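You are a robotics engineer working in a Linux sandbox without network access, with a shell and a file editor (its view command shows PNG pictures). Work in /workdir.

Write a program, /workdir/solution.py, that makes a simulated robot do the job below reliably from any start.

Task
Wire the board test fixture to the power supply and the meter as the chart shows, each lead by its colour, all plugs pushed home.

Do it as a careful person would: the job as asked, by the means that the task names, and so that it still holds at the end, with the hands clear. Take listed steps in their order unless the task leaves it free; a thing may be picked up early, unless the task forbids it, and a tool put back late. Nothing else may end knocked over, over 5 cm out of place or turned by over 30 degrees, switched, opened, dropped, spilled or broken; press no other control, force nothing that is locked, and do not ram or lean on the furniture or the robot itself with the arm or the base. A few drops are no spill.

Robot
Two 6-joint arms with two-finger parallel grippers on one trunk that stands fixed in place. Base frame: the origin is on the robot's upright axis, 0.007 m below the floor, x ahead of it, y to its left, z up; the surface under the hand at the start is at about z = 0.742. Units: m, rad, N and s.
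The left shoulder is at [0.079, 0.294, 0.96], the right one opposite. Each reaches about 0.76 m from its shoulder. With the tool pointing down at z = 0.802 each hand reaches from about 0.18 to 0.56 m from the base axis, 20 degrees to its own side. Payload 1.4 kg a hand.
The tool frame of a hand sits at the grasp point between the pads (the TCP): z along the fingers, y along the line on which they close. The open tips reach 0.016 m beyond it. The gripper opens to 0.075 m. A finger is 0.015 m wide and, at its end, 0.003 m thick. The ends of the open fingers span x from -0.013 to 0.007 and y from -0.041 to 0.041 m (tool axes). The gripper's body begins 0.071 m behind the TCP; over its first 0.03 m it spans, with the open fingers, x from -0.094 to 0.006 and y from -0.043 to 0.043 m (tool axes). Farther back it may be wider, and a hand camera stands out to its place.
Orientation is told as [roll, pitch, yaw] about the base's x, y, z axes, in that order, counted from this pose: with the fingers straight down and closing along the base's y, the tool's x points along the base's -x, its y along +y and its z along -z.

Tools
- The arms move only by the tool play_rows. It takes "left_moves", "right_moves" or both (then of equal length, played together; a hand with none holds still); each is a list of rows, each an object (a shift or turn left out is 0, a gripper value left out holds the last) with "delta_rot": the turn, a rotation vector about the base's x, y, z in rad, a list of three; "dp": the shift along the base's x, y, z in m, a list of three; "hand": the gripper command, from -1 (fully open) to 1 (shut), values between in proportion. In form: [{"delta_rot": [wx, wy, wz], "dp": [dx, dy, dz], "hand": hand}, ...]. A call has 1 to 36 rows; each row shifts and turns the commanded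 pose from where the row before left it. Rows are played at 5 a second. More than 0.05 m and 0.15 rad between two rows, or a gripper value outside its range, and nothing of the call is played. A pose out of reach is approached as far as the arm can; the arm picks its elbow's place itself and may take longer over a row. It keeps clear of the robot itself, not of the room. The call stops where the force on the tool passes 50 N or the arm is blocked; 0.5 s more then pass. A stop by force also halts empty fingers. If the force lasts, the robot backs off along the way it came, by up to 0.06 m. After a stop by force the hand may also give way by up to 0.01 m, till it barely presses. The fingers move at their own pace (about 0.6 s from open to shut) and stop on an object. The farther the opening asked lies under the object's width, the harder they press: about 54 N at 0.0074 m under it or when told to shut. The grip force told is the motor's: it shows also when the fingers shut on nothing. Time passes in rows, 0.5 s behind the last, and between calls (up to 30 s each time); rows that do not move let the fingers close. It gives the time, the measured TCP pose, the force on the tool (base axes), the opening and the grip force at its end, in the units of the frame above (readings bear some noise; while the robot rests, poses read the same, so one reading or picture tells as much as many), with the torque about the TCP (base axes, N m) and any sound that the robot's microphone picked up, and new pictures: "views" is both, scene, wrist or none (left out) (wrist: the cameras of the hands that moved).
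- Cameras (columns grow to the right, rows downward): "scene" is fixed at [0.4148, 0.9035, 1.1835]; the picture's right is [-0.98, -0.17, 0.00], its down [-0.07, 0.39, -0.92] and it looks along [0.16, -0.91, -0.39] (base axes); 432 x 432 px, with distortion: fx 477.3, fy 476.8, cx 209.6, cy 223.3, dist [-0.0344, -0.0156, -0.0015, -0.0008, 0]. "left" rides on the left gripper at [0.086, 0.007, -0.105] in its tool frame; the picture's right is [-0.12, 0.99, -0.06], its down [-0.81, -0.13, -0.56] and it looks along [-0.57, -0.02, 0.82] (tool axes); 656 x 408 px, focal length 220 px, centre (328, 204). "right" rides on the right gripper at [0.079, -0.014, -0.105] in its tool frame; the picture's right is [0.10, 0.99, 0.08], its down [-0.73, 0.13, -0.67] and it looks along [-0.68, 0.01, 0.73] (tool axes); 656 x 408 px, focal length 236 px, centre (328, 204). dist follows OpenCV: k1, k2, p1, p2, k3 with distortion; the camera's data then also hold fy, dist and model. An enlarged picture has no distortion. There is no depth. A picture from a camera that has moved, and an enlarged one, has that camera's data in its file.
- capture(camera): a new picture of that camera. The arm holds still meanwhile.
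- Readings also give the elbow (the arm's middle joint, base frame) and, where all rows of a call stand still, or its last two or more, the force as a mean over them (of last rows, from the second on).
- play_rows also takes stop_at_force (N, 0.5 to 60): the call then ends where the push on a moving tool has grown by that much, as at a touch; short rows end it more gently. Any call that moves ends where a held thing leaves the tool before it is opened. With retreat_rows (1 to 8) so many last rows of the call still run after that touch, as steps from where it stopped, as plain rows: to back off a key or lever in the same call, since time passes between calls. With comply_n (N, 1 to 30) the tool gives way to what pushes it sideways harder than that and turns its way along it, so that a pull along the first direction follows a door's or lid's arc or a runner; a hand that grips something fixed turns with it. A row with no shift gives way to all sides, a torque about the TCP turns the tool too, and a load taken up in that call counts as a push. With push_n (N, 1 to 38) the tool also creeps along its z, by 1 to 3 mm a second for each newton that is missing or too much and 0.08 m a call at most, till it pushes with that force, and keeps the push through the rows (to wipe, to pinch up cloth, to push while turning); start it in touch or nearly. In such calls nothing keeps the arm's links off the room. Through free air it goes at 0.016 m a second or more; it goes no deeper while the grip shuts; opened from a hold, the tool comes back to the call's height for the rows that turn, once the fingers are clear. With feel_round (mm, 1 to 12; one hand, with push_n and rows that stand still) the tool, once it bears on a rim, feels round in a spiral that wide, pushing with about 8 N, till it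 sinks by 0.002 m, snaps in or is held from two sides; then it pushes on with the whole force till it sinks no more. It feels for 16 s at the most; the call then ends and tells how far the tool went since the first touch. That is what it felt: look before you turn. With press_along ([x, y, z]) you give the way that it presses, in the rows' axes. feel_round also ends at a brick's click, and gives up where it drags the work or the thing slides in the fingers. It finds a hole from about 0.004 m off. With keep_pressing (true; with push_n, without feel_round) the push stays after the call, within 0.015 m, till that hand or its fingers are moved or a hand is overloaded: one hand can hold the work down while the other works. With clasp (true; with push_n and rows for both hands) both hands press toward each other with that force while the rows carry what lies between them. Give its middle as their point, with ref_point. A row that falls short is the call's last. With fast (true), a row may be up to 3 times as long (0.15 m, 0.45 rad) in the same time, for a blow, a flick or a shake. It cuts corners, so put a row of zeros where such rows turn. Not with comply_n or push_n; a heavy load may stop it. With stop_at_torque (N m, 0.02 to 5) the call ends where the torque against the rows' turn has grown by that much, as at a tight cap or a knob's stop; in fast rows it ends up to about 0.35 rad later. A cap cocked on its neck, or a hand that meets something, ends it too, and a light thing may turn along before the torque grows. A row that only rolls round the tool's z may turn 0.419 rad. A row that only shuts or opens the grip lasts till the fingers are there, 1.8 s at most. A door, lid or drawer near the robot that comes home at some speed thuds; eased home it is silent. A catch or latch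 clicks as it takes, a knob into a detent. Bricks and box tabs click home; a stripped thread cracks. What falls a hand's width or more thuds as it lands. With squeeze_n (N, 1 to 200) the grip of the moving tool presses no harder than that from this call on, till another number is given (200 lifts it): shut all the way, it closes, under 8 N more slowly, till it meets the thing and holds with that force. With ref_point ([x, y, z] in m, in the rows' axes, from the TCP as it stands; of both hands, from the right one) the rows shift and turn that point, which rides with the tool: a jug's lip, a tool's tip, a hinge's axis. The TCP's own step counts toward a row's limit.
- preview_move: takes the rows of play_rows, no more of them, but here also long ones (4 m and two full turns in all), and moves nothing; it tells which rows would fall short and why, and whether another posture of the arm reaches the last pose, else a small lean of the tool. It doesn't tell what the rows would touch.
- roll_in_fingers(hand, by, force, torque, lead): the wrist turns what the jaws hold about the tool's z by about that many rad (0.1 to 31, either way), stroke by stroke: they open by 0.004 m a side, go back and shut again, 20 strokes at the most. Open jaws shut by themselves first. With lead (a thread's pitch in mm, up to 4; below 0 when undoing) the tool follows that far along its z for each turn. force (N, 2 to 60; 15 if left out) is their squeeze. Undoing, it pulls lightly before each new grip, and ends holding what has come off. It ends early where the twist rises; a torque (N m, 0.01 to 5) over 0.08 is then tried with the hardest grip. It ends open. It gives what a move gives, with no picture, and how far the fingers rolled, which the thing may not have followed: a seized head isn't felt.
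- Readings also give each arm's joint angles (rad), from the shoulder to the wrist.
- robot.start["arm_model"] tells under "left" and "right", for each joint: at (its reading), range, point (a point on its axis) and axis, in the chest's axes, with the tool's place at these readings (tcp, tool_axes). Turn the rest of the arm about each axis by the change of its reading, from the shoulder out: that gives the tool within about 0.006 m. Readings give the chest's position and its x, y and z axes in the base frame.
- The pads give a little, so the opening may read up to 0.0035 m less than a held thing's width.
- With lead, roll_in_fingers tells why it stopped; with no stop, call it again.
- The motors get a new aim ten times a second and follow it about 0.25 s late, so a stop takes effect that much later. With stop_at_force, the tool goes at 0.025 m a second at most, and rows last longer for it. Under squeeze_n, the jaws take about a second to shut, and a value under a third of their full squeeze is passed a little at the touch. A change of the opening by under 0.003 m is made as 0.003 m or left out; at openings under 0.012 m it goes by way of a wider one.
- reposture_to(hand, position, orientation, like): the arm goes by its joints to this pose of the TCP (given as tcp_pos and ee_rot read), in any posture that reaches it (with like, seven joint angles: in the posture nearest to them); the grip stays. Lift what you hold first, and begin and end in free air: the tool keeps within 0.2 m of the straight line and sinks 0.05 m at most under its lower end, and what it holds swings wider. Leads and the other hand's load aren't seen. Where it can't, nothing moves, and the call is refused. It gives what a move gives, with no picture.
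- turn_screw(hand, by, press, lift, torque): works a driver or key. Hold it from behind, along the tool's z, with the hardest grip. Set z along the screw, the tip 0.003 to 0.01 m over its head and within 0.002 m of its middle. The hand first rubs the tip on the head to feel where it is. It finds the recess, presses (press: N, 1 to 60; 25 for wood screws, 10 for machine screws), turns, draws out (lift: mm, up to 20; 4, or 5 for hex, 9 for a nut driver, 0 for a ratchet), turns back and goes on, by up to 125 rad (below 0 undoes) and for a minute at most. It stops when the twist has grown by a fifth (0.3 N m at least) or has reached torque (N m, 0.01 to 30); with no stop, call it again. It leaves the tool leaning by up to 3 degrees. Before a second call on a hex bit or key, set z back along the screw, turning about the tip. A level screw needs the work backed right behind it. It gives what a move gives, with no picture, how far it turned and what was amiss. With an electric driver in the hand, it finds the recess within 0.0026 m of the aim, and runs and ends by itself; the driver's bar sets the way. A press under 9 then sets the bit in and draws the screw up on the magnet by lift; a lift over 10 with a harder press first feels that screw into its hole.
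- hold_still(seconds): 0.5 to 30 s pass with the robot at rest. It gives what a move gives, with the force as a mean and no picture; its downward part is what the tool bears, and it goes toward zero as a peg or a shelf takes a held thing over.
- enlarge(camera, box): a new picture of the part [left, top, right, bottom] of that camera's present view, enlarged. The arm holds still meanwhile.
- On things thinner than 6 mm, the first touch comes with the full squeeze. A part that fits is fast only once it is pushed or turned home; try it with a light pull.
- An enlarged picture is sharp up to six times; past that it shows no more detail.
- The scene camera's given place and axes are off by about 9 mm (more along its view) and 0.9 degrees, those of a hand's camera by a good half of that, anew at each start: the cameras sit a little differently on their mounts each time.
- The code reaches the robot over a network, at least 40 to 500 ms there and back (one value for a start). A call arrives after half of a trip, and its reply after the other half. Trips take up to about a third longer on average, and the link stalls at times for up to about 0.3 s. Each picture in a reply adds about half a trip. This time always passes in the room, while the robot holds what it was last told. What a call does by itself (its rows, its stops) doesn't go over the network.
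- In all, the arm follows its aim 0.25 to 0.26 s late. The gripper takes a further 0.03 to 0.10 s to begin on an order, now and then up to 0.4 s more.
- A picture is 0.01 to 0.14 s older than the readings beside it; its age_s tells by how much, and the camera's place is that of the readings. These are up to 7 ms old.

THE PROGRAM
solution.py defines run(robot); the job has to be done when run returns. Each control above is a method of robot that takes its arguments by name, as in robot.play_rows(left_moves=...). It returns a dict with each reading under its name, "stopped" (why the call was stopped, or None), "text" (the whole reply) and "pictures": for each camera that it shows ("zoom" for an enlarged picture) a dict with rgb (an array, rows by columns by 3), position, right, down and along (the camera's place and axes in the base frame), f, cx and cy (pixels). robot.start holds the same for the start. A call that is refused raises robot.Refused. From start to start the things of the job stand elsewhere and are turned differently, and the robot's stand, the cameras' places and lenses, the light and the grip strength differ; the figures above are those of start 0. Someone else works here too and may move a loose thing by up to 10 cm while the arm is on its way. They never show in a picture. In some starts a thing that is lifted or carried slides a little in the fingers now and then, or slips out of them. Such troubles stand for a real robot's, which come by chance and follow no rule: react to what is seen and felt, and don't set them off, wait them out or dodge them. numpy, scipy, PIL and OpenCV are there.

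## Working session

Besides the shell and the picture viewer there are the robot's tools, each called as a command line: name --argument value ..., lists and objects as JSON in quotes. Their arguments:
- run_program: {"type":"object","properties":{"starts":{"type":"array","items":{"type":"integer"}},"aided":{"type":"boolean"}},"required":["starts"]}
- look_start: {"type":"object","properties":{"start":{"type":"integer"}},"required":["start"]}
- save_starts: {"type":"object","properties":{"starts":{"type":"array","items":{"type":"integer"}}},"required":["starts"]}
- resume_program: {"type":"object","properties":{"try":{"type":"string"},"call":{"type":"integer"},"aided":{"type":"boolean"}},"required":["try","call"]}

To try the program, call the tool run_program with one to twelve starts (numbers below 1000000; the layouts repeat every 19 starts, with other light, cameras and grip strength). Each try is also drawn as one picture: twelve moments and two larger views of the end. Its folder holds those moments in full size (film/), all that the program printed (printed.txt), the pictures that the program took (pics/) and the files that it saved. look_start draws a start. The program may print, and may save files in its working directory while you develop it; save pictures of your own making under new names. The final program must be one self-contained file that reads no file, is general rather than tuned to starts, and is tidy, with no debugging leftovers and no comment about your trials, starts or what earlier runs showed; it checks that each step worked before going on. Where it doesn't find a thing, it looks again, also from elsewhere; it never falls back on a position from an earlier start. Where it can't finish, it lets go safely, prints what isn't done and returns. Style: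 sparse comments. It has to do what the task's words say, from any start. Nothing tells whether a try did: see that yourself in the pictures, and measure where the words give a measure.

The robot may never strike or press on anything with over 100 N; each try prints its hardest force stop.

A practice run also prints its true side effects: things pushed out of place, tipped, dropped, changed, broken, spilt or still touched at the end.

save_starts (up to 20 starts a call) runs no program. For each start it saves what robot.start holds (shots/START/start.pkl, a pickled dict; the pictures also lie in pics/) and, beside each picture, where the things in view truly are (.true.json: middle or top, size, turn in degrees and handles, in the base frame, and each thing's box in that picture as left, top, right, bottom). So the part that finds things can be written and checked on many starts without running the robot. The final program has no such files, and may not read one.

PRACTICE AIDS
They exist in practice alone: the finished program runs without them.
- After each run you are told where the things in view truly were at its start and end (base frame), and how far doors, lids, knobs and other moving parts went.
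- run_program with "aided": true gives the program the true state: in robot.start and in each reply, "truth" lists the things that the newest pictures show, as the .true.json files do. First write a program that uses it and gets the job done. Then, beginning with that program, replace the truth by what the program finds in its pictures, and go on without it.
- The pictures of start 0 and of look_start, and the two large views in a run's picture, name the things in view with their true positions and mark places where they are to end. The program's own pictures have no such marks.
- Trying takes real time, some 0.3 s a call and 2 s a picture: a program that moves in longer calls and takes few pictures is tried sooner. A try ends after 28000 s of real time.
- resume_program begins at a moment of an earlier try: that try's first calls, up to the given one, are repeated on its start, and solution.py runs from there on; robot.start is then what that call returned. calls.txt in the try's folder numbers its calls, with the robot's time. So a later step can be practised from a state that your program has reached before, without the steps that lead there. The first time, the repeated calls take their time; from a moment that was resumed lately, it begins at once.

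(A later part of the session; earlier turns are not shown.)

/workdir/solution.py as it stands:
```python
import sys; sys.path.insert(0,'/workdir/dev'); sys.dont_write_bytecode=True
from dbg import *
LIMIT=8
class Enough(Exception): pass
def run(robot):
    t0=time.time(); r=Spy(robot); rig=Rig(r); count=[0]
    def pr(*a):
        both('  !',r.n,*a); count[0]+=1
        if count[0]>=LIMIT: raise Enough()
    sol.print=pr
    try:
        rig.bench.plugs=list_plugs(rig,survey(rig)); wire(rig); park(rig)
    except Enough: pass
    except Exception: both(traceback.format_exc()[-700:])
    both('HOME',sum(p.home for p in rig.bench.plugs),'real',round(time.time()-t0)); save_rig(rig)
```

```bash
cd /workdir; cat dev/dbg.py dev/full.py exp.sh final.sh; free -g; nproc; ls runs/055_start62/pics | tail -4
```

```text
from sol import *
import pickle, time
np.set_printoptions(precision=4, suppress=True, linewidth=200)
class Spy:
    def __init__(s, robot):
        s.r = robot; s.start = robot.start; s.Refused = robot.Refused; s.n = 0; s.truth = robot.start.get('truth'); s.all = {}; s.t = robot.start.get('t', 0); s.c = time.process_time()
    def __getattr__(s, name):
        def f(**k):
            t0 = time.time(); c0 = time.process_time(); s.n += 1; r = getattr(s.r, name)(**k)
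            st = [f.name for f in traceback.extract_stack()[:-1] if f.name not in ('run', 'wire', 'work_on', 'call', 'play', 'look', '<module>', 'main', 'plug_in', 'pick_up', 'insert')][-3:]
            lag = ''
            if name == 'play_rows':
                fr = sys._getframe(2).f_locals
                if 'aims' in fr:
                    a = fr['arm']; R = Rotation.from_euler('xyz', r[a.side + '_ee_rot']).as_matrix() @ DOWN
                    lag = f"{a.side[0]}{'*' if a.plug else ''} {len(fr['rows'])} " + str(np.int32(np.nan_to_num(a.joints(fr['aims'][fr['first'] + len(fr['rows'])]) - a.joints(pose(R, r[a.side + '_tcp_pos']))) * 1e3))
            TIMES.write(f"{s.n} {name} cpu {c0 - s.c:.1f} real {time.time() - t0:.1f} sim {r.get('t', s.t) - s.t:.1f} {'>'.join(st)} {lag}\n"); TIMES.flush(); s.t = r.get('t', s.t); s.c = time.process_time()
            if r.get('truth'):
                s.truth = r['truth']
                for t in s.truth: s.all[(t['name'], tuple(np.round(t['centre'], 2)))] = t
            x = [l for l in r['text'].split('\n') if not l.startswith(('t:', 'left_', 'right_', 'chest', 'head', 'taken', 'left joints', 'right joints')) and 'times; it has' not in l and 'stops so far' not in l]
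            if x: print('   #', s.n, x)
            return r
        return f
def thing(T, name, i=0): return [t for t in T if name in t['name']][i]
def tool_at(p, yaw=0, tilt=0, lean=0): return pose(rz(yaw * DEG) @ ry(-tilt * DEG) @ rx(lean * DEG) @ DOWN, p)
def save_rig(rig, extra=None):
    r = rig.robot; rig.robot = None; sg = rig.bench.sightings; rig.bench.sightings = []; P = rig.bench.panels
    rig.bench.panels = {n: p.place for n, p in P.items()}
    reply, rig.reply = rig.reply, {k: v for k, v in rig.reply.items() if k != 'pictures'}
    for a in rig.arms: a.lens.smooth = a.lens.rgb = None
    pickle.dump((rig, extra), open(f'rig{r.n}.pkl', 'wb')); rig.robot = r; rig.bench.sightings = sg; rig.bench.panels = P; print('saved at', r.n)
def load_rig(robot, run, n):
    rig, extra = pickle.load(open(f'/workdir/runs/{run}/rig{n}.pkl', 'rb'))
    if robot: rig.robot = Spy(robot); rig.robot.n = n
    for k, place in rig.bench.panels.items(): rig.bench.panels[k] = Panel(k); rig.bench.panels[k].place = place
    return rig, extra
def truth_map(rig, T):
    A = np.array([thing(T, n)['centre'][:2] for n in CASES]); B = np.array([rig.bench.panels[n].place[:2] for n in CASES])
    a = (A - A.mean(0)) @ [1, 1j]; b = (B - B.mean(0)) @ [1, 1j]; R = rz(np.angle((b * a.conj()).sum()))
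    return pose(R, np.r_[B.mean(0), rig.bench.z] - R @ np.r_[A.mean(0), thing(T, 'fixture')['foot_top_z'][0]])
def plug_truth(rig, a, name):
    rig.robot.capture(camera=a.side)
    t = min([t for t in rig.robot.truth if name in t['name']], key=lambda t: np.linalg.norm(apply(rig.W, t['centre']) - a.tool[:3, 3]))
    print('  n', rig.robot.n, 'plug', t['centre'], 'in tool', (apply(inverse(a.tool) @ rig.W, t['centre']) * 1000).round(1), 'yaw', t['yaw'], 'tilt', t['tilt'], 'tool tilt', round(np.arccos(-a.tool[2, 2]) / DEG, 1), 'w', a.opening, 'F', a.force, rig.reply[a.side + '_grip_force'])
    return t
def strip(v):
    import copy; v = copy.copy(v); v.side = v.arm.side; v.tool = v.arm.true_tool(v.q); v.arm = None; v.grey = v.smooth = None; return v
def unstrip(v): v.smooth = blur(np.float32(v.rgb), .7); v.grey = v.rgb.max(axis=2).astype(np.float32); return v
def tri(pairs):
    A = np.zeros((3, 3)); b = np.zeros(3)
    for v, uv in pairs:
        d = v.rays(uv); M = np.eye(3) - np.outer(d, d); A += M; b += M @ v.T[:3, 3]
    return np.linalg.solve(A, b)
def show(name, ims, cols=1):
    H = max(i.shape[0] for i in ims); W = max(i.shape[1] for i in ims)
    ims = [np.dstack([i] * 3) if i.ndim == 2 else i for i in ims]
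    ims = [np.pad(np.clip(i, 0, 255).astype(np.uint8), ((0, H - i.shape[0]), (0, W - i.shape[1]), (0, 0))) for i in ims]
    while len(ims) % cols: ims.append(ims[0] * 0)
    cv2.imwrite(f'/workdir/v/{name}.png', np.vstack([np.hstack(ims[i:i + cols]) for i in range(0, len(ims), cols)])[..., ::-1])
import glob
def datas():
    for f in sorted(glob.glob('/workdir/runs/*/data.pkl')): yield f.split('/')[-2], pickle.load(open(f, 'rb'))
def rig_of(run): return load_rig(None, run, int(glob.glob(f'/workdir/runs/{run}/rig*.pkl')[0].split('rig')[-1][:-4]))[0]
def overlay(v, plug, T, size=300, out=300, T0=None):
    k = out / size; c = v.project(apply(T, [0, 0, -.008])); im = cv2.resize(cv2.getRectSubPix(v.rgb, (size, size), tuple(np.clip(c,0,v.size-1))), (out, out), interpolation=cv2.INTER_CUBIC if k > 1 else cv2.INTER_AREA); c=np.clip(c,0,v.size-1)
    for TT, col in ((T0, (0, 0, 255)), (T, (0, 255, 0))):
        if TT is None: continue
        for u in np.int32(np.round((v.project(apply(TT, plug.outline(v, TT)[0])) - c) * k + (out - 1) / 2)):
            if 0 <= u.min() and u.max() < out: im[u[1], u[0]] = col
    return im
def lying(p, h): return pose(rz(h) @ ry(np.pi / 2), p) @ pose(p=(0, 0, .012))
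WIRING={'red':[('supply','PLUS'),('fixture','PLUS')],'black':[('supply','MINUS'),('fixture','MINUS')],'white':[('supply','USB'),('fixture','CHARGE')],'yellow':[('meter','VOLTS'),('fixture','PROBE')]}
def mkplugs(rig):
    out=[]
    for c,ss in WIRING.items():
        a,b=[Plug(c,s,rig.bench.scale) for s in ss]; a.mate,b.mate=b,a; out+=[a,b]
    return out
def hs(h): return f'a{np.arctan2(h[0,2],h[2,2])/DEG:.0f} r{np.arctan2(h[1,0],h[1,1])/DEG:.0f} p{(h[:3,3]*1e3).round(1)}'
import sol
LOG=[]
def hook(name, plug, views, T0, T, shown):
    d=gap(pose(), inverse(T0)@T); print(f'  {len(LOG)} {name} {plug.colour} d',(d[:3]*1e3).round(1),(d[3:]/DEG).round(1),'q',shown.round(2))
    LOG.append((name,plug.colour,plug.socket,[strip(v) for v in views],T0,T,shown)); pickle.dump(LOG[-1],open(f'fit{len(LOG)-1:03d}.pkl','wb'))
sol.HOOK=hook
def fits(run,sel=None,cols=6,out=210,scale=1.0):
    ims=[]
    try: scale=rig_of(run).bench.scale
    except Exception: pass
    for f in sorted(glob.glob(f'/workdir/runs/{run}/fit*.pkl')):
        if sel is not None and int(f[-7:-4]) not in sel: continue
        name,c,s,vs,T0,T,q=pickle.load(open(f,'rb')); pl=Plug(c,s,scale)
        for v in vs:
            unstrip(v); im=overlay(v,pl,T,int(min(400,.075*v.f/length(v.eye-T[:3,3]))),out)[::-1,::-1].copy(); cv2.putText(im,f'{f[-7:-4]} {name} {v.side[0]}',(2,12),0,.4,(255,255,0)); ims.append(im)
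    show('a',ims,cols)
def true_plug(rig,p,pick=0):
    T=list(rig.robot.all.values()) or rig.T0; W=rig.W
    c=[t for t in rig.T0 if t['name']==p.colour+' plug' and (p.kind=='banana' or (t['size'][0]>.0142)==(p.kind=='USB'))]
    t=sorted(c,key=lambda t:t['centre'][1])[pick]; return lying(apply(W,t['centre']),(t['yaw']+90)*DEG)@pose(rz(np.pi))

import builtins, sys, traceback
VERB=open('log.txt','w') if '/runs/' in __import__('os').getcwd() or not __import__('os').getcwd().startswith('/workdir') else sys.stdout
TIMES=open('times.txt' if VERB is not sys.stdout else '/dev/null','w')
def log(*a): builtins.print(*a,file=VERB,flush=True)
def both(*a): builtins.print(*a); log(*a)
print=log
def say(a,p,*r): log('   ',a,(np.array(p)*1e3).round(1),*r)
def stage(rig,x):
    if isinstance(x,Plug): both(f'@{rig.robot.n} t{rig.reply["t"]:.0f} {x.colour[0]}>{x.socket[0][0]}{x.socket[1]}')
    else: log(f' @{rig.robot.n}',x.side,x.end,hs(x.hold),'w',x.opening,'cover',round(cover_of(x)*1e3,1))
    save_rig(rig)
sol.say,sol.stage,sol.print=say,stage,both
import json
def picmap(run):
    calls=[l.split() for l in open(f'/workdir/runs/{run}/calls.txt') if l[:1].isdigit()]
    pc=[int(c[0]) for c in calls if c[3] in('enlarge','capture')]
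    fs=sorted([f for f in glob.glob(f'/workdir/runs/{run}/pics/*.png') if '/000_' not in f],key=lambda f:int(f.split('/')[-1].split('_')[0]))
    return dict(zip(pc[-len(fs):],fs[-len(pc):]))
def rig_before(run,call):
    ns=sorted(int(f.split('rig')[-1][:-4]) for f in glob.glob(f'/workdir/runs/{run}/rig*.pkl')); return load_rig(None,run,max([n for n in ns if n<=call] or ns[:1]))[0]
def view_of(run,call,rig=None,side=None):
    rig=rig or rig_before(run,call)
    f=picmap(run)[call]; d=json.load(open(f[:-4]+'.json')); d['rgb']=cv2.imread(f)[...,::-1].copy(); v=View(d)
    side=side or ('left' if 'left' in f else 'right' if 'right' in f else None)
    arms=[a for a in rig.arms if a.side==side] or sorted(rig.arms,key=lambda a:(a.ease(a.joints(v.read@inverse(a.mount)))<0,not a.plug))
    a=v.arm=arms[0]; v.q=a.joints(v.read@inverse(a.mount)); v.T=a.true_camera(v.q); v.balls=a.balls(v.q,fine=True); return v
def closest(rig,a,q,n=3):
    B=a.balls(q,.026); out=[]
    for name,blk in rig.space.blocks.items():
        s=Space(0); s.blocks={name:blk}; d=s.distance(B[:,:3])-B[:,3]; i=np.argmin(d); out.append((round(d[i]*1e3),str(name),int(i)-len(B)*int(i>=len(B)-11),B[i].round(3).tolist()))
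    return sorted(out)[:n]
def draw_balls(v,B,col=(0,255,0)):
    im=v.rgb.copy()
    for b in B:
        z=(b[:3]-v.eye)@v.T[:3,2]
        if z>.03: cv2.circle(im,np.int32(v.project(b[:3])),int(b[3]*v.f/z),col,1)
    return im
LIMIT=8
class Enough(Exception): pass
def run(robot):
    t0=time.time(); r=Spy(robot); rig=Rig(r); count=[0]
    def pr(*a):
        both('  !',r.n,*a); count[0]+=1
        if count[0]>=LIMIT: raise Enough()
    sol.print=pr
    try:
        rig.bench.plugs=list_plugs(rig,survey(rig)); wire(rig); park(rig)
    except Enough: pass
    except Exception: both(traceback.format_exc()[-700:])
    both('HOME',sum(p.home for p in rig.bench.plugs),'real',round(time.time()-t0)); save_rig(rig)
#!/bin/bash
cd /workdir; ./build.sh; (echo "import sys; sys.path.insert(0,'/workdir/dev'); sys.dont_write_bytecode=True"; echo "from dbg import *"; cat dev/$1) > solution.py
#!/bin/bash
cd /workdir
python3 - <<'P'
import glob,re,ast
s='\n\n\n'.join(open(f).read().strip('\n') for f in sorted(glob.glob('src/*.py')) if '01_note' not in f)+'\n'
s=re.sub(r'(?m)^ +(arm and )?(note|say|stage)\(.*\n','',s)
compile(s,'solution.py','exec'); assert not re.search(r'\b(note|say|stage)\(|HOOK',s)
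open('solution.py','w').write(s); print(len(s.split('\n')),'lines')
P
               total        used        free      shared  buff/cache   available
Mem:               3           0           2           0           0           3
Swap:              0           0           0
2
739_zoom.json
739_zoom.png
756_zoom.json
756_zoom.png
```

```bash
cd /workdir; cat src/60_rig.py src/50_bench.py
```

```text
# ---------------------------------------------------------------- the robot

ROOM = 18 * MM


class Trouble(Exception):
    """A step did not work."""


class Snag(Trouble):
    """A lead has caught on something."""


class Rig:
    """Moves and pictures, with the commanded poses kept track of."""

    def __init__(self, robot):
        self.robot = robot
        self.arms = [Arm(side, robot.start) for side in ("left", "right")]
        self.space = Space(0.85)
        self.bench = Bench(self.arms, self.space)
        self.reply = robot.start
        self.random = np.random.default_rng(0)

    def other(self, arm):
        return self.arms[arm is self.arms[0]]

    def obstacles(self, arm):
        return np.vstack([self.other(arm).balls(), self.bench.loops()])

    def call(self, control, **arguments):
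        try:
            return getattr(self.robot, control)(**arguments)
        except self.robot.Refused as refusal:
            raise Trouble(f"{control} was refused: {refusal}") from None

    def play(self, arm, path, grip=None):
        """Run an arm through a list of postures."""
        self.heard, aims = "", [arm.aim]
        for T in arm.chain(np.array(path))[1]:
            last, step = aims[-1], gap(aims[-1], T)
            count = int(max(length(step[:3]) / 0.049, length(step[3:]) / 0.149)) + 1
            aims += [nudged(last, step * (i + 1) / count) for i in range(count)]
        steps = np.round([gap(a, b) for a, b in zip(aims, aims[1:])], 7)
        for first in range(0, len(steps), 36):
            rows = [{"dp": step[:3].tolist(), "delta_rot": step[3:].tolist()} for step in steps[first:first + 36]]
            if grip is not None:
                rows[0]["hand"] = float(np.clip(1 - 2 * grip / 0.075, -1, 1))
            self.reply = self.call("play_rows", **{arm.side + "_moves": rows})
            for each in self.arms:
                each.update(self.reply)
            self.heard += " ".join(re.findall(r"^heard.*", self.reply["text"], re.MULTILINE))
            short = re.search(r"\(row (\d+):.*short by ([\d.]+) m", self.reply["text"])
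            if self.reply["stopped"]:
                arm.aim = arm.read
                raise Trouble(f"the {arm.side} arm was stopped")
            if short:
                i = first + int(short[1]) - 1
                arm.aim = nudged(aims[i], steps[i] * max(0, 1 - (float(short[2]) + MM) / (length(steps[i, :3]) + MM)))
                raise Trouble(f"the {arm.side} arm fell short")
            arm.aim = aims[first + len(rows)]

    def steps(self, arm, postures, pace=1.0):
        """Rows through the postures from the commanded one, eased in and out."""
        knots = np.array([arm.joints(arm.aim)] + list(postures))
        if not np.isfinite(knots).all():
            raise Trouble(f"out of the {arm.side} arm's reach")
        fine = np.vstack([np.linspace(a, b, 12, endpoint=False) for a, b in zip(knots, knots[1:])] + [knots[-1:]])
        T = arm.chain(fine)[1]
        shift = length(np.diff(T[:, :3, 3], axis=0))
        twist = np.linalg.norm(np.diff(T[:, :3, :3], axis=0), axis=(1, 2)) / np.sqrt(2)
        swing = abs(np.diff(fine, axis=0)).max(axis=1)
        way = np.r_[0, np.cumsum(np.max([shift / 0.042, twist / 0.135, swing / 0.2], axis=0) / pace + 1e-9)]
        count = int(np.ceil(way[-1])) + (way[-1] > 0.5)
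        speeds = np.ones(count)
        speeds[[0, -1]] = 0.5
        marks = np.cumsum(speeds) / speeds.sum() * way[-1]
        return list(np.array([np.interp(marks, way, joint) for joint in fine.T]).T)

    def grip(self, arm, opening):
        self.play(arm, [arm.joints(arm.aim)] * 3, opening)

    def room(self, arm, q, opening=None, load=None, others=None):
        """How far postures keep an arm and its load from the surroundings, from itself and from other balls."""
        balls = arm.balls(q, opening)
        room = np.minimum(apart(balls[..., :1, :], balls[..., -11:-2, :]) + 9 * MM, arm.leeway(q) + 12 * MM)
        if load is not None:
            balls = np.concatenate([balls, carried(arm.true_tool(q), load)], axis=-2)
        room = np.minimum(room, self.space.clearance(balls))
        return room if others is None else np.minimum(room, apart(balls, others))

    def fits(self, arm, q, opening):
        """Whether a posture leaves the fingertips just free and the rest of the arm some room."""
        balls = arm.balls(q, opening, fine=True)
        balls[:, 3] += np.clip(0.15 * (length(balls[:, :3] - arm.true_tool(q)[:3, 3]) - 0.03), -1.5 * MM, 7 * MM)
        return self.space.clearance(balls) > 0 and apart(balls[:1], balls[-11:-2]) > -12 * MM and arm.leeway(q) > 5 * MM

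    def route(self, arm, goal, careful=True):
        """Postures that lead clear of everything to the goal, or None. A careful route also spares the leads."""
        start, other = arm.joints(arm.aim), self.other(arm)
        others = np.vstack([other.balls(), carried(other.tool, other.load)])
        ends = np.array([start, goal])

        def margins(q):
            hand = carried(arm.true_tool(q), np.vstack([arm.hand(arm.opening), arm.load]))
            return np.c_[self.room(arm, q, None, arm.load, others), ROOM + careful * apart(hand, self.bench.loops())]

        tight = margins(ends)

        def clear(q):
            need = np.minimum((tight + 0.08 * length(q[:, None] - ends)[..., None]).min(axis=1), ROOM) - 2 * MM
            good = (arm.ease(q) > min(0.04, arm.ease(ends).min() - 0.001)) & (margins(q) > need).all(axis=1)
            if arm.plug and (careful or arm.plug.mate.home):
                slack = arm.plug.slack(arm.true_tool(np.vstack([ends, q])) @ arm.hold)
                good &= slack[2:] > min(0, slack[:2].min()) - 0.01
            return good

        def free(a, b):
            return clear(np.linspace(a, b, int(4 + 22 * abs(a - b).max()))).all()

        def cost(*knots):
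            tcp = arm.chain(np.vstack([np.linspace(a, b, 6) for a, b in zip(knots, knots[1:])]))[1][:, :3, 3]
            return length(np.diff(tcp, axis=0)).sum() + 0.1 * length(np.diff(knots, axis=0)).sum()

        if free(start, goal):
            return [goal]
        outward, inward = [start], [goal]
        for spread in (0.12, 0.2, 0.3, 0.45, 0.6, 0.3, 0.45, 0.6):
            shares = np.clip(self.random.uniform(-0.2, 1.2, (50, 1)), 0, 1)
            vias = start + shares * (goal - start) + self.random.normal(0, spread, (50, 6))
            for via in sorted(vias[clear(vias)], key=lambda via: cost(start, via, goal)):
                first, second = free(start, via), free(via, goal)
                if first and second:
                    return [via, goal]
                outward += [via] * int(first)
                inward += [via] * int(second)
            pairs = itertools.product(outward[-20:], inward[-20:])
            for a, b in sorted(pairs, key=lambda pair: cost(start, *pair, goal))[:200:5]:
                if free(a, b):
                    return [a, b, goal]
        return None

    def travel(self, arm, goal, grip=None, way=None):
        for tries_left in (2, 1, 0):
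            way = way or (np.isfinite(goal).all() and (self.route(arm, goal) or self.route(arm, goal, careful=False)))
            if not way:
                raise Trouble(f"no clear way for the {arm.side} arm")
            try:
                return self.tow(arm, way) if arm.plug else self.play(arm, self.steps(arm, way), grip)
            except Trouble as trouble:
                if self.reply["stopped"] or not tries_left or isinstance(trouble, Snag):
                    raise
                way = None

    def hindered(self, arm):
        """Whether something holds a hand back, more than the joints' friction does."""
        if length((arm.aim - arm.read)[:3, 2]) < 0.03:
            return False
        self.play(arm, arm.trembling([arm.joints(arm.aim)] * 5, np.array([1.3, 1.2, 1, 0.8, 0])))
        say("hindered", gap(arm.aim, arm.read))
        return length((arm.aim - arm.read)[:3, 2]) > 0.026

    def tow(self, arm, way):
        """Carry a lead a little at a time, and go back if it drags at something."""
        rows = np.array([arm.joints(arm.aim)] + self.steps(arm, way, 0.7))
        gone = np.r_[0, np.cumsum(length(np.diff(arm.chain(rows)[1][:, :3, 3], axis=0)))]
        for leg in np.split(np.arange(1, len(rows)), np.flatnonzero(np.diff(gone[1:] // 0.045)) + 1):
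            self.play(arm, rows[leg])
            if self.hindered(arm) and gone[leg[-1]] > 0.045:
                self.play(arm, rows[(gone > gone[leg[-1]] - 0.075) & (gone <= gone[leg[-1]])][::-1])
                raise Snag("the lead has caught on something")

    def line(self, arm, T, pace):
        """Rows that take the tool straight to a pose."""
        start = arm.true_tool(arm.joints(arm.aim))
        path = arm.solve(np.array([nudged(start, gap(start, T) * share) for share in (0.25, 0.5, 0.75, 1)]))
        if arm.ease(path).min() < 0.02:
            raise Trouble(f"out of the {arm.side} arm's reach")
        return self.steps(arm, path, pace)

    def glide(self, arm, T, shake=1.3, pace=0.15, grip=None):
        """Go straight to a pose, trembling so that the joints' friction does not hold the arm off its way."""
        rows = self.line(arm, T, pace)
        sizes = np.r_[np.ones(len(rows)), np.linspace(shake, 0.8, int(3.5 * shake)), 0]
        rows += rows[-1:] * (len(sizes) - len(rows))
        self.play(arm, arm.trembling(rows, sizes), grip)
        if shake >= 2:
            arm.aim = nudged(arm.aim, 0.7 * gap(arm.aim, arm.read))

    def settle(self, arm, T, point, tolerance, rounds):
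        """Glide to a pose until a point of the tool is there. Returns the offset that makes up for a lead's pull."""
        offset = np.zeros(3)
        for i in range(rounds):
            self.glide(arm, shifted(T, offset))
            miss = apply(T, point) - apply(arm.tool, point)
            if length(miss * [1, 1, 0.4]) < (1 + 0.18 * i) * tolerance or i == rounds - 1:
                return offset
            offset = np.clip(offset + 0.6 * miss, -8 * MM, 8 * MM)

    def withdraw(self, arm, distance=0.05):
        """Draw a hand up and back, as far as there is room."""
        tool = arm.tool
        ways = np.array([UP, unit(UP - tool[:3, 2]), -tool[:3, 2]])
        poses = shifted(tool, np.vstack([ways * distance * share for share in (1, 0.6, 0.3)]))
        q = arm.solve(poses)
        others = self.other(arm).balls()
        need = min(self.room(arm, arm.q, others=others), 8 * MM)
        good = (arm.ease(q) > 0.03) & (self.room(arm, np.nan_to_num(q), others=others) > need)
        if good.any():
            self.glide(arm, poses[np.argmax(good)], 0, 0.25)

    def make_way(self, arm, balls, margin=0.04):
        """Take an arm out of the way of these balls, unless it is already."""
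        if apart(arm.balls(), balls) > margin:
            return
        swing, reach, rise, tilt = np.array(list(itertools.product(
            np.arange(-1.0, 1.01, 0.25), (0.19, 0.24), (-0.01, 0.05, 0.12), (0.0, 0.6)))).T
        q = arm.joints(pose(attitude(swing, tilt), arm.shoulder + rz(swing)[..., 0] * (reach + 0.12 * tilt)[:, None]
                            + np.outer(rise + 0.1 * tilt, UP)))
        q = q[arm.ease(q) > 0.1]
        q = q[self.room(arm, q, others=self.obstacles(arm)) > ROOM]
        if len(q):
            gain = np.minimum(apart(arm.balls(q), balls), margin + 0.04) - 0.01 * length(q - arm.q)
            self.travel(arm, q[np.argmax(gain)])

    def face(self, arm, points, distance, liking, share=1.0):
        """Go where the camera sees that share of the points; liking rates directions to the eye and postures."""
        points = np.reshape(points, (-1, 3))
        target, count, draw = points.mean(axis=0), 12000, self.random.uniform
        R = attitude(heading(target - arm.shoulder) + draw(-2.3, 2.3, count), draw(-0.6, 1.4, count), draw(-0.9, 0.9, count))
        pixels = np.c_[draw((0.3, 0.2), (0.7, 0.45), (count, 2)) * arm.lens.size, np.ones(count)]
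        mount, opening = arm.true_mount(), arm.opening if arm.plug else IDLE
        offsets = apply(mount, unit(pixels @ np.linalg.inv(arm.lens.K).T) * draw(*distance, (count, 1)))
        q = arm.joints(pose(R, target - (R @ offsets[..., None])[..., 0]))
        q = q[arm.ease(q) > 0.1]
        cameras = arm.true_tool(q) @ mount
        x = apply(inverse(cameras), points) @ arm.lens.K.T
        uv = x[..., :2] / np.maximum(x[..., 2:], 1e-4)
        framed = ((uv > 6) & (uv < arm.lens.size - 6)).all(axis=2)
        columns, rows = np.moveaxis(np.int32(uv * framed[..., None]), -1, 0)
        arm.lens.T, arm.lens.balls = mount, arm.hand(opening, fine=True)
        framed = (framed * arm.lens.unhidden()[rows, columns]).mean(axis=1) >= share
        q, eyes = q[framed], cameras[framed, :3, 3]
        stretch = np.maximum(arm.chain(q)[0][:, 2, 0] - 0.5, 0)
        order = np.argsort(0.03 * length(q - arm.q) + 20 * stretch - liking(unit(eyes - target), q))[:600]
        others, tries = self.obstacles(arm), 4
        for batch in np.array_split(order, len(order) // 40 + 1):
            for i in batch[self.room(arm, q[batch], others=others) > ROOM + 5 * MM] if len(batch) else ():
                balls = np.vstack([arm.links(q[i]), self.other(arm).balls(fine=True)])
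                if (screened(eyes[i], points, balls) | self.space.hides(eyes[i], points)).mean() <= 1 - share:
                    way = self.route(arm, q[i])
                    if way:
                        self.travel(arm, q[i], None if arm.plug else IDLE, way)
                        return True
                    tries -= 1
                    if not tries:
                        return False
        return False

    def look(self, arm, at=None, zoom=1.0):
        """A picture from an arm's camera, enlarged about a point if one is given."""
        if at is None:
            picture = self.call("capture", camera=arm.side)["pictures"][arm.side]
        else:
            half = arm.lens.size / np.clip(zoom, 1.1, 6) / 2
            middle = np.clip(arm.lens.project(at, arm.true_camera(arm.q)), half, arm.lens.size - half)
            box = [int(round(edge)) for edge in np.r_[middle - half, middle + half]]
            picture = self.call("enlarge", camera=arm.side, box=box)["pictures"]["zoom"]
        view = View(picture)
        view.arm = arm
        view.q = arm.joints(view.read @ inverse(arm.mount))
        view.T = arm.true_camera(view.q)
        view.balls = np.vstack([arm.balls(view.q, fine=True), self.other(arm).balls(fine=True)])
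        return view
# ---------------------------------------------------------------- the bench

class Bench:
    """The table's height, the instruments on it, and the sightings that also calibrate the arms."""

    def __init__(self, arms, space):
        self.arms, self.space = arms, space
        self.chart = Chart()
        self.table = None
        self.z, self.scale = 0.735, 1.015
        self.panels = {name: Panel(name) for name in CASES}
        self.sightings, self.plugs, self.snaps, self.cords = [], [], [], {}

    def placed(self):
        return [panel for panel in self.panels.values() if panel.place is not None]

    def row(self):
        """A frame in the middle of the row of instruments: x along it to the right, y to the back."""
        places = np.array([panel.place[:2] for panel in self.placed()])
        along = np.linalg.svd(places - places.mean(axis=0))[2][0]
        along *= np.sign(sum(np.cos(heading(along) - panel.place[2]) for panel in self.placed()))
        return pose(rz(heading(along)), np.r_[places.mean(axis=0), self.z])

    def furnish(self):
        """Enter what is known of the bench among the obstacles."""
        for panel in self.placed():
            width, depth, height = panel.size * self.scale
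            T = pose(rz(panel.place[2]), np.r_[panel.place[:2], self.z])
            self.space.put(panel.name, T, (-width / 2, -depth / 2, -0.01), (width / 2, depth / 2, height))
            (x0, x1, y0, y1) = np.array(FITTINGS[panel.name]) * MM * self.scale
            self.space.put((panel.name, "fitting"), T, (x0, y0, height - 0.01), (x1, y1, height + 6 * MM))
        for plug in self.plugs:
            self.space.blocks.pop(plug.socket, None)
            if plug.home:
                self.space.put(plug.socket, plug.T, -plug.size * [0.5, 0.5, 1.4], plug.size * [0.5, 0.5, 0])
        if self.chart.place is not None:
            width, height = np.array([0.22, 0.305]) * self.chart.place[3]
            T = self.chart.frame(np.r_[self.chart.place[:3], 1], self.z)
            self.space.put("chart", T, (-width, -0.02, -0.02), (width, height, 0.006))
            self.space.put("easel", T, (-width, -0.02, -0.17), (width, 0.6 * height, 0))

    def find_table(self, margin):
        """Find where the table's colour ends, and keep the arms from what stands round it."""
        row, dot = self.row(), 4 * MM
        x, y = np.meshgrid(np.arange(-0.8, 0.8, dot), np.arange(-0.45, 0.25, dot))
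        points = apply(row, np.dstack([x, y, 0 * x]))
        total, count = np.zeros(x.shape), np.zeros(x.shape)
        for view, _ in self.sightings:
            plane, size = row @ pose(np.eye(3) * dot, (x[0, 0], y[0, 0], 0)), x.shape[::-1]
            rgb, valid = view.flatten(np.log(blur(np.float32(view.rgb), 0.8) + 8), plane, size)
            valid &= (view.flatten(view.unhidden(), plane, size)[0] > 0) & ~self.space.hides(view.eye, points)
            valid &= (unit(view.eye - points)[..., 2] > 0.4)
            sample = valid & (abs(x) < 0.42) & (abs(y) < 0.12)
            if sample.sum() > 500:
                d = rgb - np.median(rgb[sample], axis=0)
                shade = d.mean(axis=2)
                total += valid * np.exp(-(length(d - shade[..., None]) / 0.13) ** 2 - (shade / 1.0) ** 2)
                count += valid
        likeness = total / np.maximum(count, 1)

        def edge(along, where, low, high):
            bins = np.int32(np.clip((along[where & (count > 0)] - low) / dot + 5, 0, (high - low) / dot + 10))
            n = np.convolve(np.bincount(bins, minlength=11)[1:-1], np.ones(4), "valid")
            level = np.convolve(np.bincount(bins, likeness[where & (count > 0)], 11)[1:-1], np.ones(4), "valid") / (n + 1)
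            step = (level[:-4] - level[4:]) * np.minimum(np.minimum(n[:-4], n[4:]) / 150, 1)
            return step.max(), low + np.argmax(step) * dot

        def outline(yaw):
            u, v = x * np.cos(yaw) + y * np.sin(yaw), y * np.cos(yaw) - x * np.sin(yaw)
            sides = [edge(side * u, v > -0.15, 0.38, 0.62) for side in (-1, 1)]
            return np.array(sides + [edge(-v, abs(u) < 0.45, 0.07, 0.4)])

        yaw = max(np.arange(-20, 20, 0.5) * DEG, key=lambda yaw: (outline(yaw)[:, 0] ** 2).sum())
        steps, edges = outline(yaw).T
        left, right, front = np.where(steps > 0.25, edges, (0.48, 0.48, 0.2))
        T = row @ pose(rz(yaw))
        self.table = inverse(T), np.array([-left, -front]), np.array([right, 0.35])
        self.space.put("side wall", T, (right - margin, -2, -1), (2, 2, 2))
        self.space.put("back wall", T, (-2, 0.35, -1), (2, 2, 2))
        self.space.put("cabinet", T, (-2, -2, -1), (margin - left - 0.01, 2, 0.112 + margin))

    def inside(self, points):
        """How far points are inside the table's edges."""
        T, low, high = self.table
        p = apply(T, points)[..., :2]
        return np.minimum(p - low, high - p).min(axis=-1)

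    def ground(self, points):
        """The height of the table or the instrument under points."""
        z = np.full(np.shape(points)[:-1], self.z)
        for panel in self.placed():
            frame = panel.frame(self)
            z[(abs(apply(np.linalg.inv(frame), points)[..., :2]) < panel.size[:2] / 2).all(axis=-1)] = frame[2, 3]
        return z

    def search(self, view, panel, least=7, share=0.45):
        """Where a view shows a panel, whichever way it is turned; None if it does not."""
        dot = 1.5 * MM
        z = self.z + panel.size[2] * self.scale
        reach = 2.0 * (view.T[2, 3] - z)
        plane = pose(np.eye(3) * dot, np.r_[view.T[:2, 3] - reach, z])
        flat, valid = view.flatten(np.log(view.grey + 20), plane, (int(2 * reach / dot),) * 2)
        x, y, w, h = cv2.boundingRect(np.uint8(valid))
        if min(w, h) < 150:
            return None
        flat = (blur(flat, 1.0) - blur(flat, 5))[y:y + h, x:x + w]
        flat = flat / np.sqrt(blur(flat ** 2, 8) + 0.01) * valid[y:y + h, x:x + w]
        guesses = []
        for yaw in np.arange(-200, 20, 5) * DEG:
            H = rz(yaw) * self.scale / dot
            H[:, 2] = 70, 70, 1
            model = panel.draw(H, (141, 141))
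            scores = cv2.filter2D(flat, -1, blur(model, 1.0) - blur(model, 5), borderType=cv2.BORDER_CONSTANT)
            for _ in range(2):
                _, score, _, at = cv2.minMaxLoc(scores)
                guesses.append((score, np.r_[apply(plane, [at[0] + x, at[1] + y, 0])[:2], yaw]))
                cv2.circle(scores, at, 15, 0, -1)
        guesses = [place for _, place in sorted(guesses, key=lambda guess: -guess[0])[:4]]
        counts = [len(track(view, panel, panel.frame(self, place), 0.012)[0]) for place in guesses]
        return guesses[np.argmax(counts)] if max(counts) >= max(least, share * len(panel.patches)) else None

    def align(self, view, panel, place, point):
        """How clearly a view shows a panel's print round a point, and the place near this one at which it does."""
        def match(twist):
            frame = panel.frame(self, place + [0, 0, twist])
            centre = apply(frame, point)
            clarity, strength, pixel = register(view, panel, frame, centre, 0.02)
            return strength - abs(twist), clarity, place + np.r_[(view.at_height(pixel, centre[2]) - centre)[:2], twist]

        matches = [match(twist * DEG) for twist in (0, -2, 2)]
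        if matches[0][1] < CLEAR or matches[0][0] < max(matches[1][0], matches[2][0]):
            matches += [match(twist * DEG) for twist in (-12, -9, -7, -5, -3.5, -1, 1, 3.5, 5, 7, 9, 12)]
        return max(matches, key=lambda match: match[0])[1:]

    def follow(self, view, panel, point):
        """Take note if the view shows that a panel has moved. False if it does not show the panel."""
        clarity, place = self.align(view, panel, panel.place, point)
        if clarity < CLEAR:
            place = self.search(view, panel, 4, 0.25)
            if place is not None:
                clarity, place = self.align(view, panel, place, point)
        if clarity >= CLEAR and length((place - panel.place) * [1, 1, 0.15]) > 4.5 * MM:
            for plug in self.plugs:
                if plug.standing and plug.socket[0] == panel.name:
                    plug.T = panel.frame(self, place) @ np.linalg.inv(panel.frame(self)) @ plug.T
            panel.place = place
            self.furnish()
        return clarity >= CLEAR

    def loops(self):
        """Balls round the arches that the leads make over their sockets."""
        return np.reshape([np.r_[plug.T[:3, 3] + 0.04 * UP, 0.048] for plug in self.plugs if plug.standing], (-1, 4))

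    def seat(self, plug):
        """The plug's pose when it is home."""
        panel = self.panels[plug.socket[0]]
        return pose(rz(panel.place[2]) @ DOWN, apply(panel.frame(self), panel.sockets[plug.socket[1]]))

    def stretch(self, plug):
        """How far from the lead's other end a plug has to go on the way to its socket."""
        return length((self.seat(plug) - plug.mate.T)[:3, 3] + 0.1 * UP) + 0.02

    def sight(self, view, slack):
        """The print of every placed panel that the view shows, as name: (points, pixels)."""
        seen = {panel.name: track(view, panel, panel.frame(self), slack) for panel in self.placed()}
        return {name: match for name, match in seen.items() if len(match[0]) >= 5}

    def points_of(self, seen, frames):
        return np.vstack([apply(frames[name], points) for name, (points, _) in seen.items()])

    def whitener(self, view, points):
        """Weights for a view's pixel errors that allow for the play in the arm's joints."""
        at = view.project(points)
        play = [nudged(view.T, d) for d in np.diag(np.repeat([0.4 * MM, 0.0015], 3))]
        play += [view.T @ inverse(view.arm.true_camera(view.q)) @ view.arm.true_camera(view.q + d)
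                 for d in np.diag([0.003, 0, 0, 0.002, 0.002, 0.003])]
        J = np.array([(view.project(points, T) - at).ravel() for T in play])
        return np.linalg.inv(np.linalg.cholesky(J.T @ J + np.eye(at.size) * 0.15 ** 2 * view.f / 240))

    def adjust(self):
        """Fit the arms' errors, the table's height, the scale and the instruments' places to all sightings."""
        panels = self.placed()
        sightings = [(view, seen) for view, seen in self.sightings if seen]
        frames = {panel.name: panel.frame(self) for panel in panels}
        weights = [self.whitener(view, self.points_of(seen, frames)) for view, seen in sightings]
        pixels = [np.vstack([uv for _, uv in seen.values()]) for _, seen in sightings]
        postures = np.array([view.q for view, _ in sightings])
        places = np.ravel([panel.place for panel in panels])
        mean = np.r_[ERROR_MEAN, ERROR_MEAN, 0.735, 1.015, places]
        spread = np.r_[ERROR_SPREAD, ERROR_SPREAD, 0.015, 0.03, [0.05, 0.05, 0.2] * len(panels)]

        def misfits(z):
            x = mean + z * spread
            self.z, self.scale = x[44:46]
            for i, arm in enumerate(self.arms):
                arm.errors = x[22 * i:22 * i + 22]
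            for i, panel in enumerate(panels):
                panel.place = x[46 + 3 * i:49 + 3 * i]
                frames[panel.name] = panel.frame(self)
            cameras = {arm: arm.true_camera(postures) for arm in self.arms}
            return [weights[i] @ (view.project(self.points_of(seen, frames), cameras[view.arm][i]) - pixels[i]).ravel()
                    for i, (view, seen) in enumerate(sightings)]

        def errors(z):
            prints = [e / (1 + np.mean(e ** 2) / 3) ** 0.3 for e in misfits(z)]
            tips = [(arm.lens.project(TIPS, arm.true_mount()) - arm.tips) / 0.5 for arm in self.arms if arm.tips is not None]
            return np.concatenate(prints + tips + [z])

        now = np.r_[self.arms[0].errors, self.arms[1].errors, self.z, self.scale, places]
        left = misfits(least_squares(errors, (now - mean) / spread, max_nfev=12, ftol=1e-4).x)
        for view, _ in self.sightings:
            view.T = view.arm.true_camera(view.q)
        return np.array([np.sqrt(np.mean(e ** 2)) for e in left])
```

View /workdir/runs/055_start70/film.png

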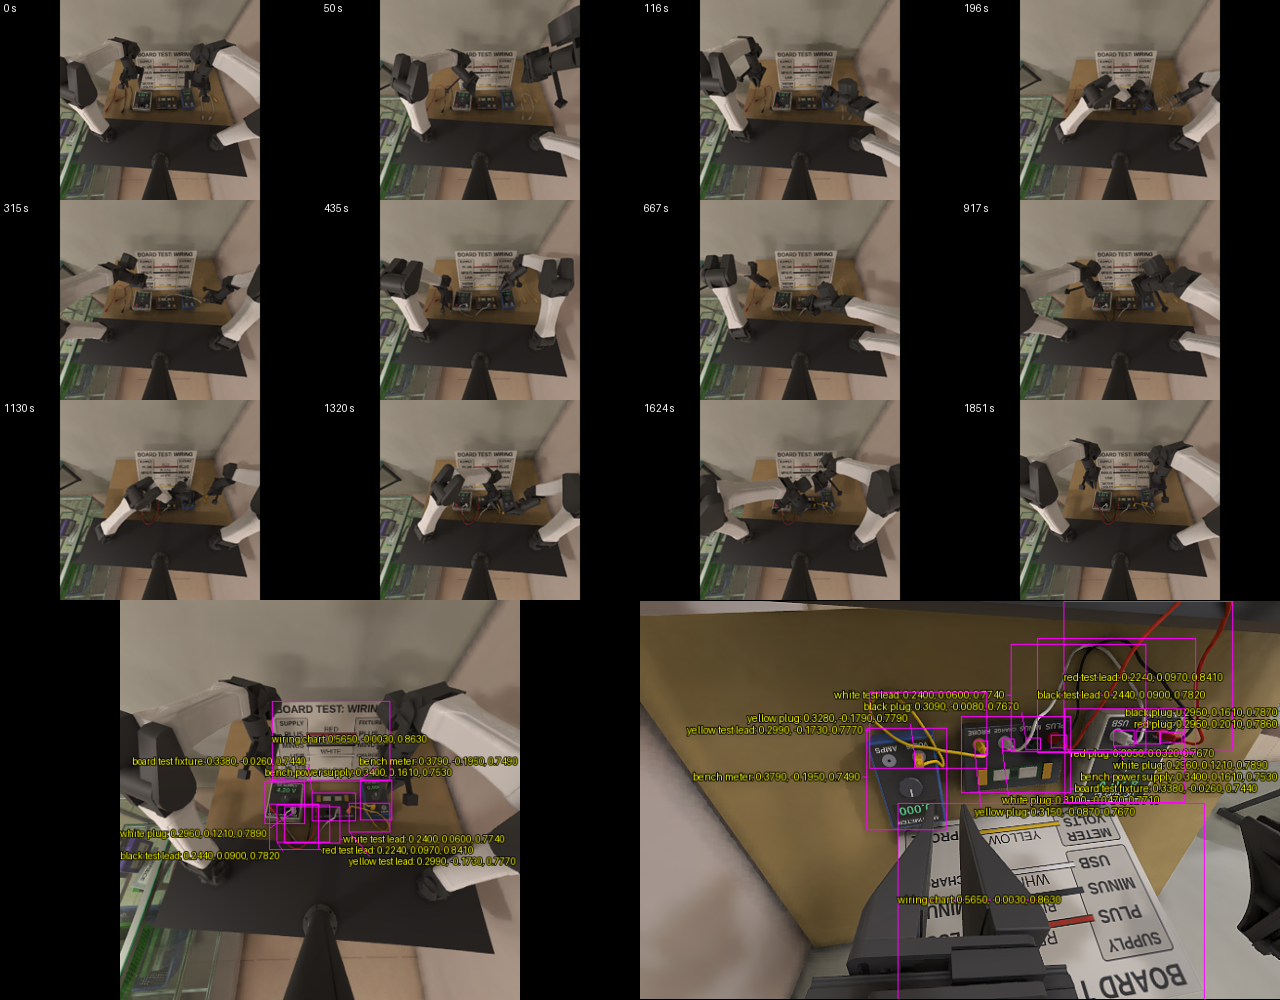

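```bash
cd /workdir; cat runs/055_start70/printed.txt | cut -c1-200; echo; cat runs/055_start74/printed.txt | cut -c1-200; ls runs/055_start70/film; cat lg.py pics.py
```

```text
@46 t120 w>fCHARGE
@131 t293 w>sUSB
@195 t418 b>sMINUS
@311 t634 b>fMINUS
@394 t798 r>sPLUS
@482 t957 r>fPLUS
@546 t1080 y>fPROBE
@641 t1259 y>mVOLTS
@761 t1482 w>sUSB
@785 t1529 w>sUSB
@792 t1542 y>mVOLTS
@816 t1588 y>mVOLTS
@867 t1676 w>fCHARGE
@911 t1760 w>sUSB
HOME 8 real 4825

@46 t108 w>fCHARGE
@137 t271 w>sUSB
  ! 148 white lead to supply USB: the plug is not to be seen where it was
@148 t301 w>sUSB
@218 t432 b>sMINUS
@314 t590 b>fMINUS
@413 t762 b>fMINUS
  ! 431 black lead to fixture MINUS: the other hand can't hold the instrument down
@431 t795 b>fMINUS
  ! 447 black lead to fixture MINUS: the fingers did not close on the plug
@447 t823 b>fMINUS
@474 t869 r>sPLUS
@565 t1015 r>fPLUS
@653 t1165 y>fPROBE
@743 t1314 y>mVOLTS
HOME 8 real 3302
00_0s.png
01_50s.png
02_116s.png
03_196s.png
04_315s.png
05_435s.png
06_667s.png
07_917s.png
08_1130s.png
09_1320s.png
10_1624s.png
11_1851s.png
#!/usr/bin/env python3
# lg.py run [n]: the lines before each trouble
import sys,re
L=[re.sub(r' +',' ',l.rstrip()).replace('[ ','[').replace(' ]',']').replace(' best','') for l in open(f'/workdir/runs/{sys.argv[1]}/log.txt') if not l.startswith('saved')]
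a=sys.argv[2] if len(sys.argv)>2 else '5'
if '-' in a:
    lo,hi=map(int,a.split('-')); on=False
    for l in L:
        m=re.match(r' ?@(\d+)',l)
        if m: on=lo<=int(m[1])<hi
        if on and not (len(sys.argv)>3 and ' q [' in l): print(l[:130])
else:
    n=int(a); last=0
    for i,l in enumerate(L):
        if l.startswith(' !'): print('\n'.join(x[:130] for x in L[max(last,i-n):i+1])); last=i+1
#!/usr/bin/env python3
# pics.py run from to [cols scale step]
import sys,glob,cv2,numpy as np
run=sys.argv[1]; rng=[tuple(map(int,x.split('-'))) for x in sys.argv[2].split(',')]; cols=int(sys.argv[3]) if len(sys.argv)>3 else 4; sc=float(sys.argv[4]) if len(sys.argv)>4 else .5
calls=[l.split() for l in open(f'/workdir/runs/{run}/calls.txt') if l[:1].isdigit()]
pc=[int(c[0]) for c in calls if c[3] in('enlarge','capture')]
fs=sorted([f for f in glob.glob(f'/workdir/runs/{run}/pics/*.png') if '/000_' not in f],key=lambda f:int(f.split('/')[-1].split('_')[0]))
pc=pc[-len(fs):]; fs=fs[-len(pc):]
ims=[]
for c,f in zip(pc,fs):
    if any(r[0]<=c<=r[-1] for r in rng):
        im=cv2.resize(cv2.imread(f)[::-1,::-1],None,fx=sc,fy=sc,interpolation=cv2.INTER_AREA); im=np.uint8((im/255.)**.7*255); cv2.putText(im,str(c),(4,14),0,.5,(0,255,255)); ims.append(im)
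H=max(i.shape[0] for i in ims);W=max(i.shape[1] for i in ims)
ims=[cv2.copyMakeBorder(i,0,H-i.shape[0],0,W-i.shape[1],0) for i in ims]
while len(ims)%cols: ims.append(ims[0]*0)
cv2.imwrite('/workdir/v/a.png',np.vstack([np.hstack(ims[i:i+cols]) for i in range(0,len(ims),cols)])); print(len(ims))
```

```bash
cd /workdir; cat src/38_shape.py | cut -c1-220; python3 - <<'E'
import cv2,numpy as np
a=cv2.imread('runs/055_start70/film/11_1851s.png'); import glob
b=cv2.imread(sorted(glob.glob('runs/055_start74/film/*'))[-1]); print(a.shape)
f=cv2.imread('runs/055_start74/film.png')[600:]
o=np.hstack([cv2.resize(x[int(.3*x.shape[0]):int(.85*x.shape[0]),int(.2*x.shape[1]):int(.85*x.shape[1])],(640,540),interpolation=cv2.INTER_CUBIC) for x in (a,b)])
o=np.uint8((o/255.)**.6*255)
cv2.imwrite('v/a.png',np.vstack([o,f]))
E
```

```text
# ---------------------------------------------------------------- shapes

# A finger's sections in the tool's frame: z, x of its slanting back, thickness. Its straight edge is at x = 6 mm.
FINGER = np.array([(-49, -94, 22), (-42, -75, 19), (-28, -50, 13), (-10, -31, 7), (16, -5, 3)]) * MM
TIPS = np.array([4.6, 0, 16]) * MM
IDLE = 16 * MM
PALM = np.array([(x, y, -74, 16) for x in (-84, -58, -32, -6) for y in (-33, -11, 11, 33)]
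                + [(-44, 0, z, 32) for z in (-105, -135, -170)] + [(-82, 0, -96, 20)]) * MM


def finger_balls(pitch):
    """Balls that fill a finger whose pad lies at y = 0, no closer together than the pitch."""
    balls, z = [], 14.4 * MM
    while z > -64 * MM:
        back, thickness = (np.interp(z, FINGER[:, 0], FINGER[:, i]) for i in (1, 2))
        r = thickness / 2
        step = max(1.2 * r, pitch)
        first, last = back + 1.3 * r, 6 * MM - r
        balls += [(x, r, z, r) for x in np.linspace(first, last, int((last - first) / step) + 2)]
        z -= step
    return np.array(balls)


FINGER_BALLS = {False: finger_balls(16 * MM), True: finger_balls(3 * MM)}


def carried(T, balls):
    centres = apply(T, balls[:, :3])
    return np.concatenate([centres, np.broadcast_to(balls[:, 3:], centres.shape[:-1] + (1,))], axis=-1)


def strung(a, b, shares, radius):
    """Balls along the lines from a to b."""
    centres = a[..., None, :] + (b - a)[..., None, :] * np.reshape(shares, (-1, 1))
    return np.concatenate([centres, np.full(centres.shape[:-1] + (1,), radius)], axis=-1)


def apart(a, b):
    """The least gap between two sets of balls; either may come as a stack of sets."""
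    a, b = np.float32(a), np.float32(b)
    p, q = a[..., :3], np.swapaxes(b[..., :3], -1, -2)
    squares = (p * p).sum(axis=-1, keepdims=True) + (q * q).sum(axis=-2, keepdims=True) - 2 * p @ q
    return (np.sqrt(np.maximum(squares, 0)) - 1.15 * (a[..., 3:] + b[..., None, :, 3])).min(axis=(-1, -2), initial=1)


def screened(eye, points, balls):
    """Which of the points the balls hide from the eye."""
    rays, centres = points - eye, balls[:, :3] - eye
    along = unit(rays) @ centres.T
    inside = length(centres) ** 2 - along ** 2 < (balls[:, 3] * 1.1 + 0.5 * MM) ** 2
    return (inside & (along > 0.02) & (along < length(rays)[..., None])).any(axis=-1)


class Space:
    """What the arms must keep off: a level floor and named blocks."""

    def __init__(self, floor):
        self.floor, self.blocks = floor, {}
        self.put("yoke", pose(), (-0.1, -0.44, 0.795), (0.156, 0.44, 0.848))
        self.put("trunk", pose(), (-0.1, -0.1, 0.0), (0.08, 0.1, 1.8))
        for y in (-0.3, 0.3):
            self.put(("shoulder", y), pose(p=(0.06, y, 0)), (-0.04, -0.04, 0.8), (0.045, 0.04, 0.99))

    def put(self, name, T, low, high):
        self.blocks[name] = inverse(T @ pose(p=np.add(low, high) / 2)), np.subtract(high, low) / 2

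    def distance(self, points, floor=True):
        flat = np.float32(points).reshape(-1, 3).T
        least = flat[2] - np.float32(self.floor * floor)
        for T, half in self.blocks.values():
            d = abs(np.float32(T[:3, :3]) @ flat + np.float32(T[:3, 3:])) - np.float32(half)[:, None]
            least = np.minimum(least, np.sqrt((np.maximum(d, 0) ** 2).sum(axis=0)) + np.minimum(d.max(axis=0), 0))
        return least.reshape(np.shape(points)[:-1])

    def clearance(self, balls):
        return (self.distance(balls[..., :3]) - 1.15 * balls[..., 3]).min(axis=-1)

    def hides(self, eye, points):
        """Which of the points the blocks hide from the eye."""
        hidden = np.zeros(np.shape(points)[:-1], bool)
        for T, half in self.blocks.values():
            start = apply(T, eye)
            way = apply(T, points) - start + 1e-9
            a, b = (-half - start) / way, (half - start) / way
            enter, leave = np.minimum(a, b).max(axis=-1), np.maximum(a, b).min(axis=-1)
            hidden |= (enter < leave) & (enter > 0) & (leave < 1)
        return hidden


BODY = Space(0.0)
(400, 640, 3)
```

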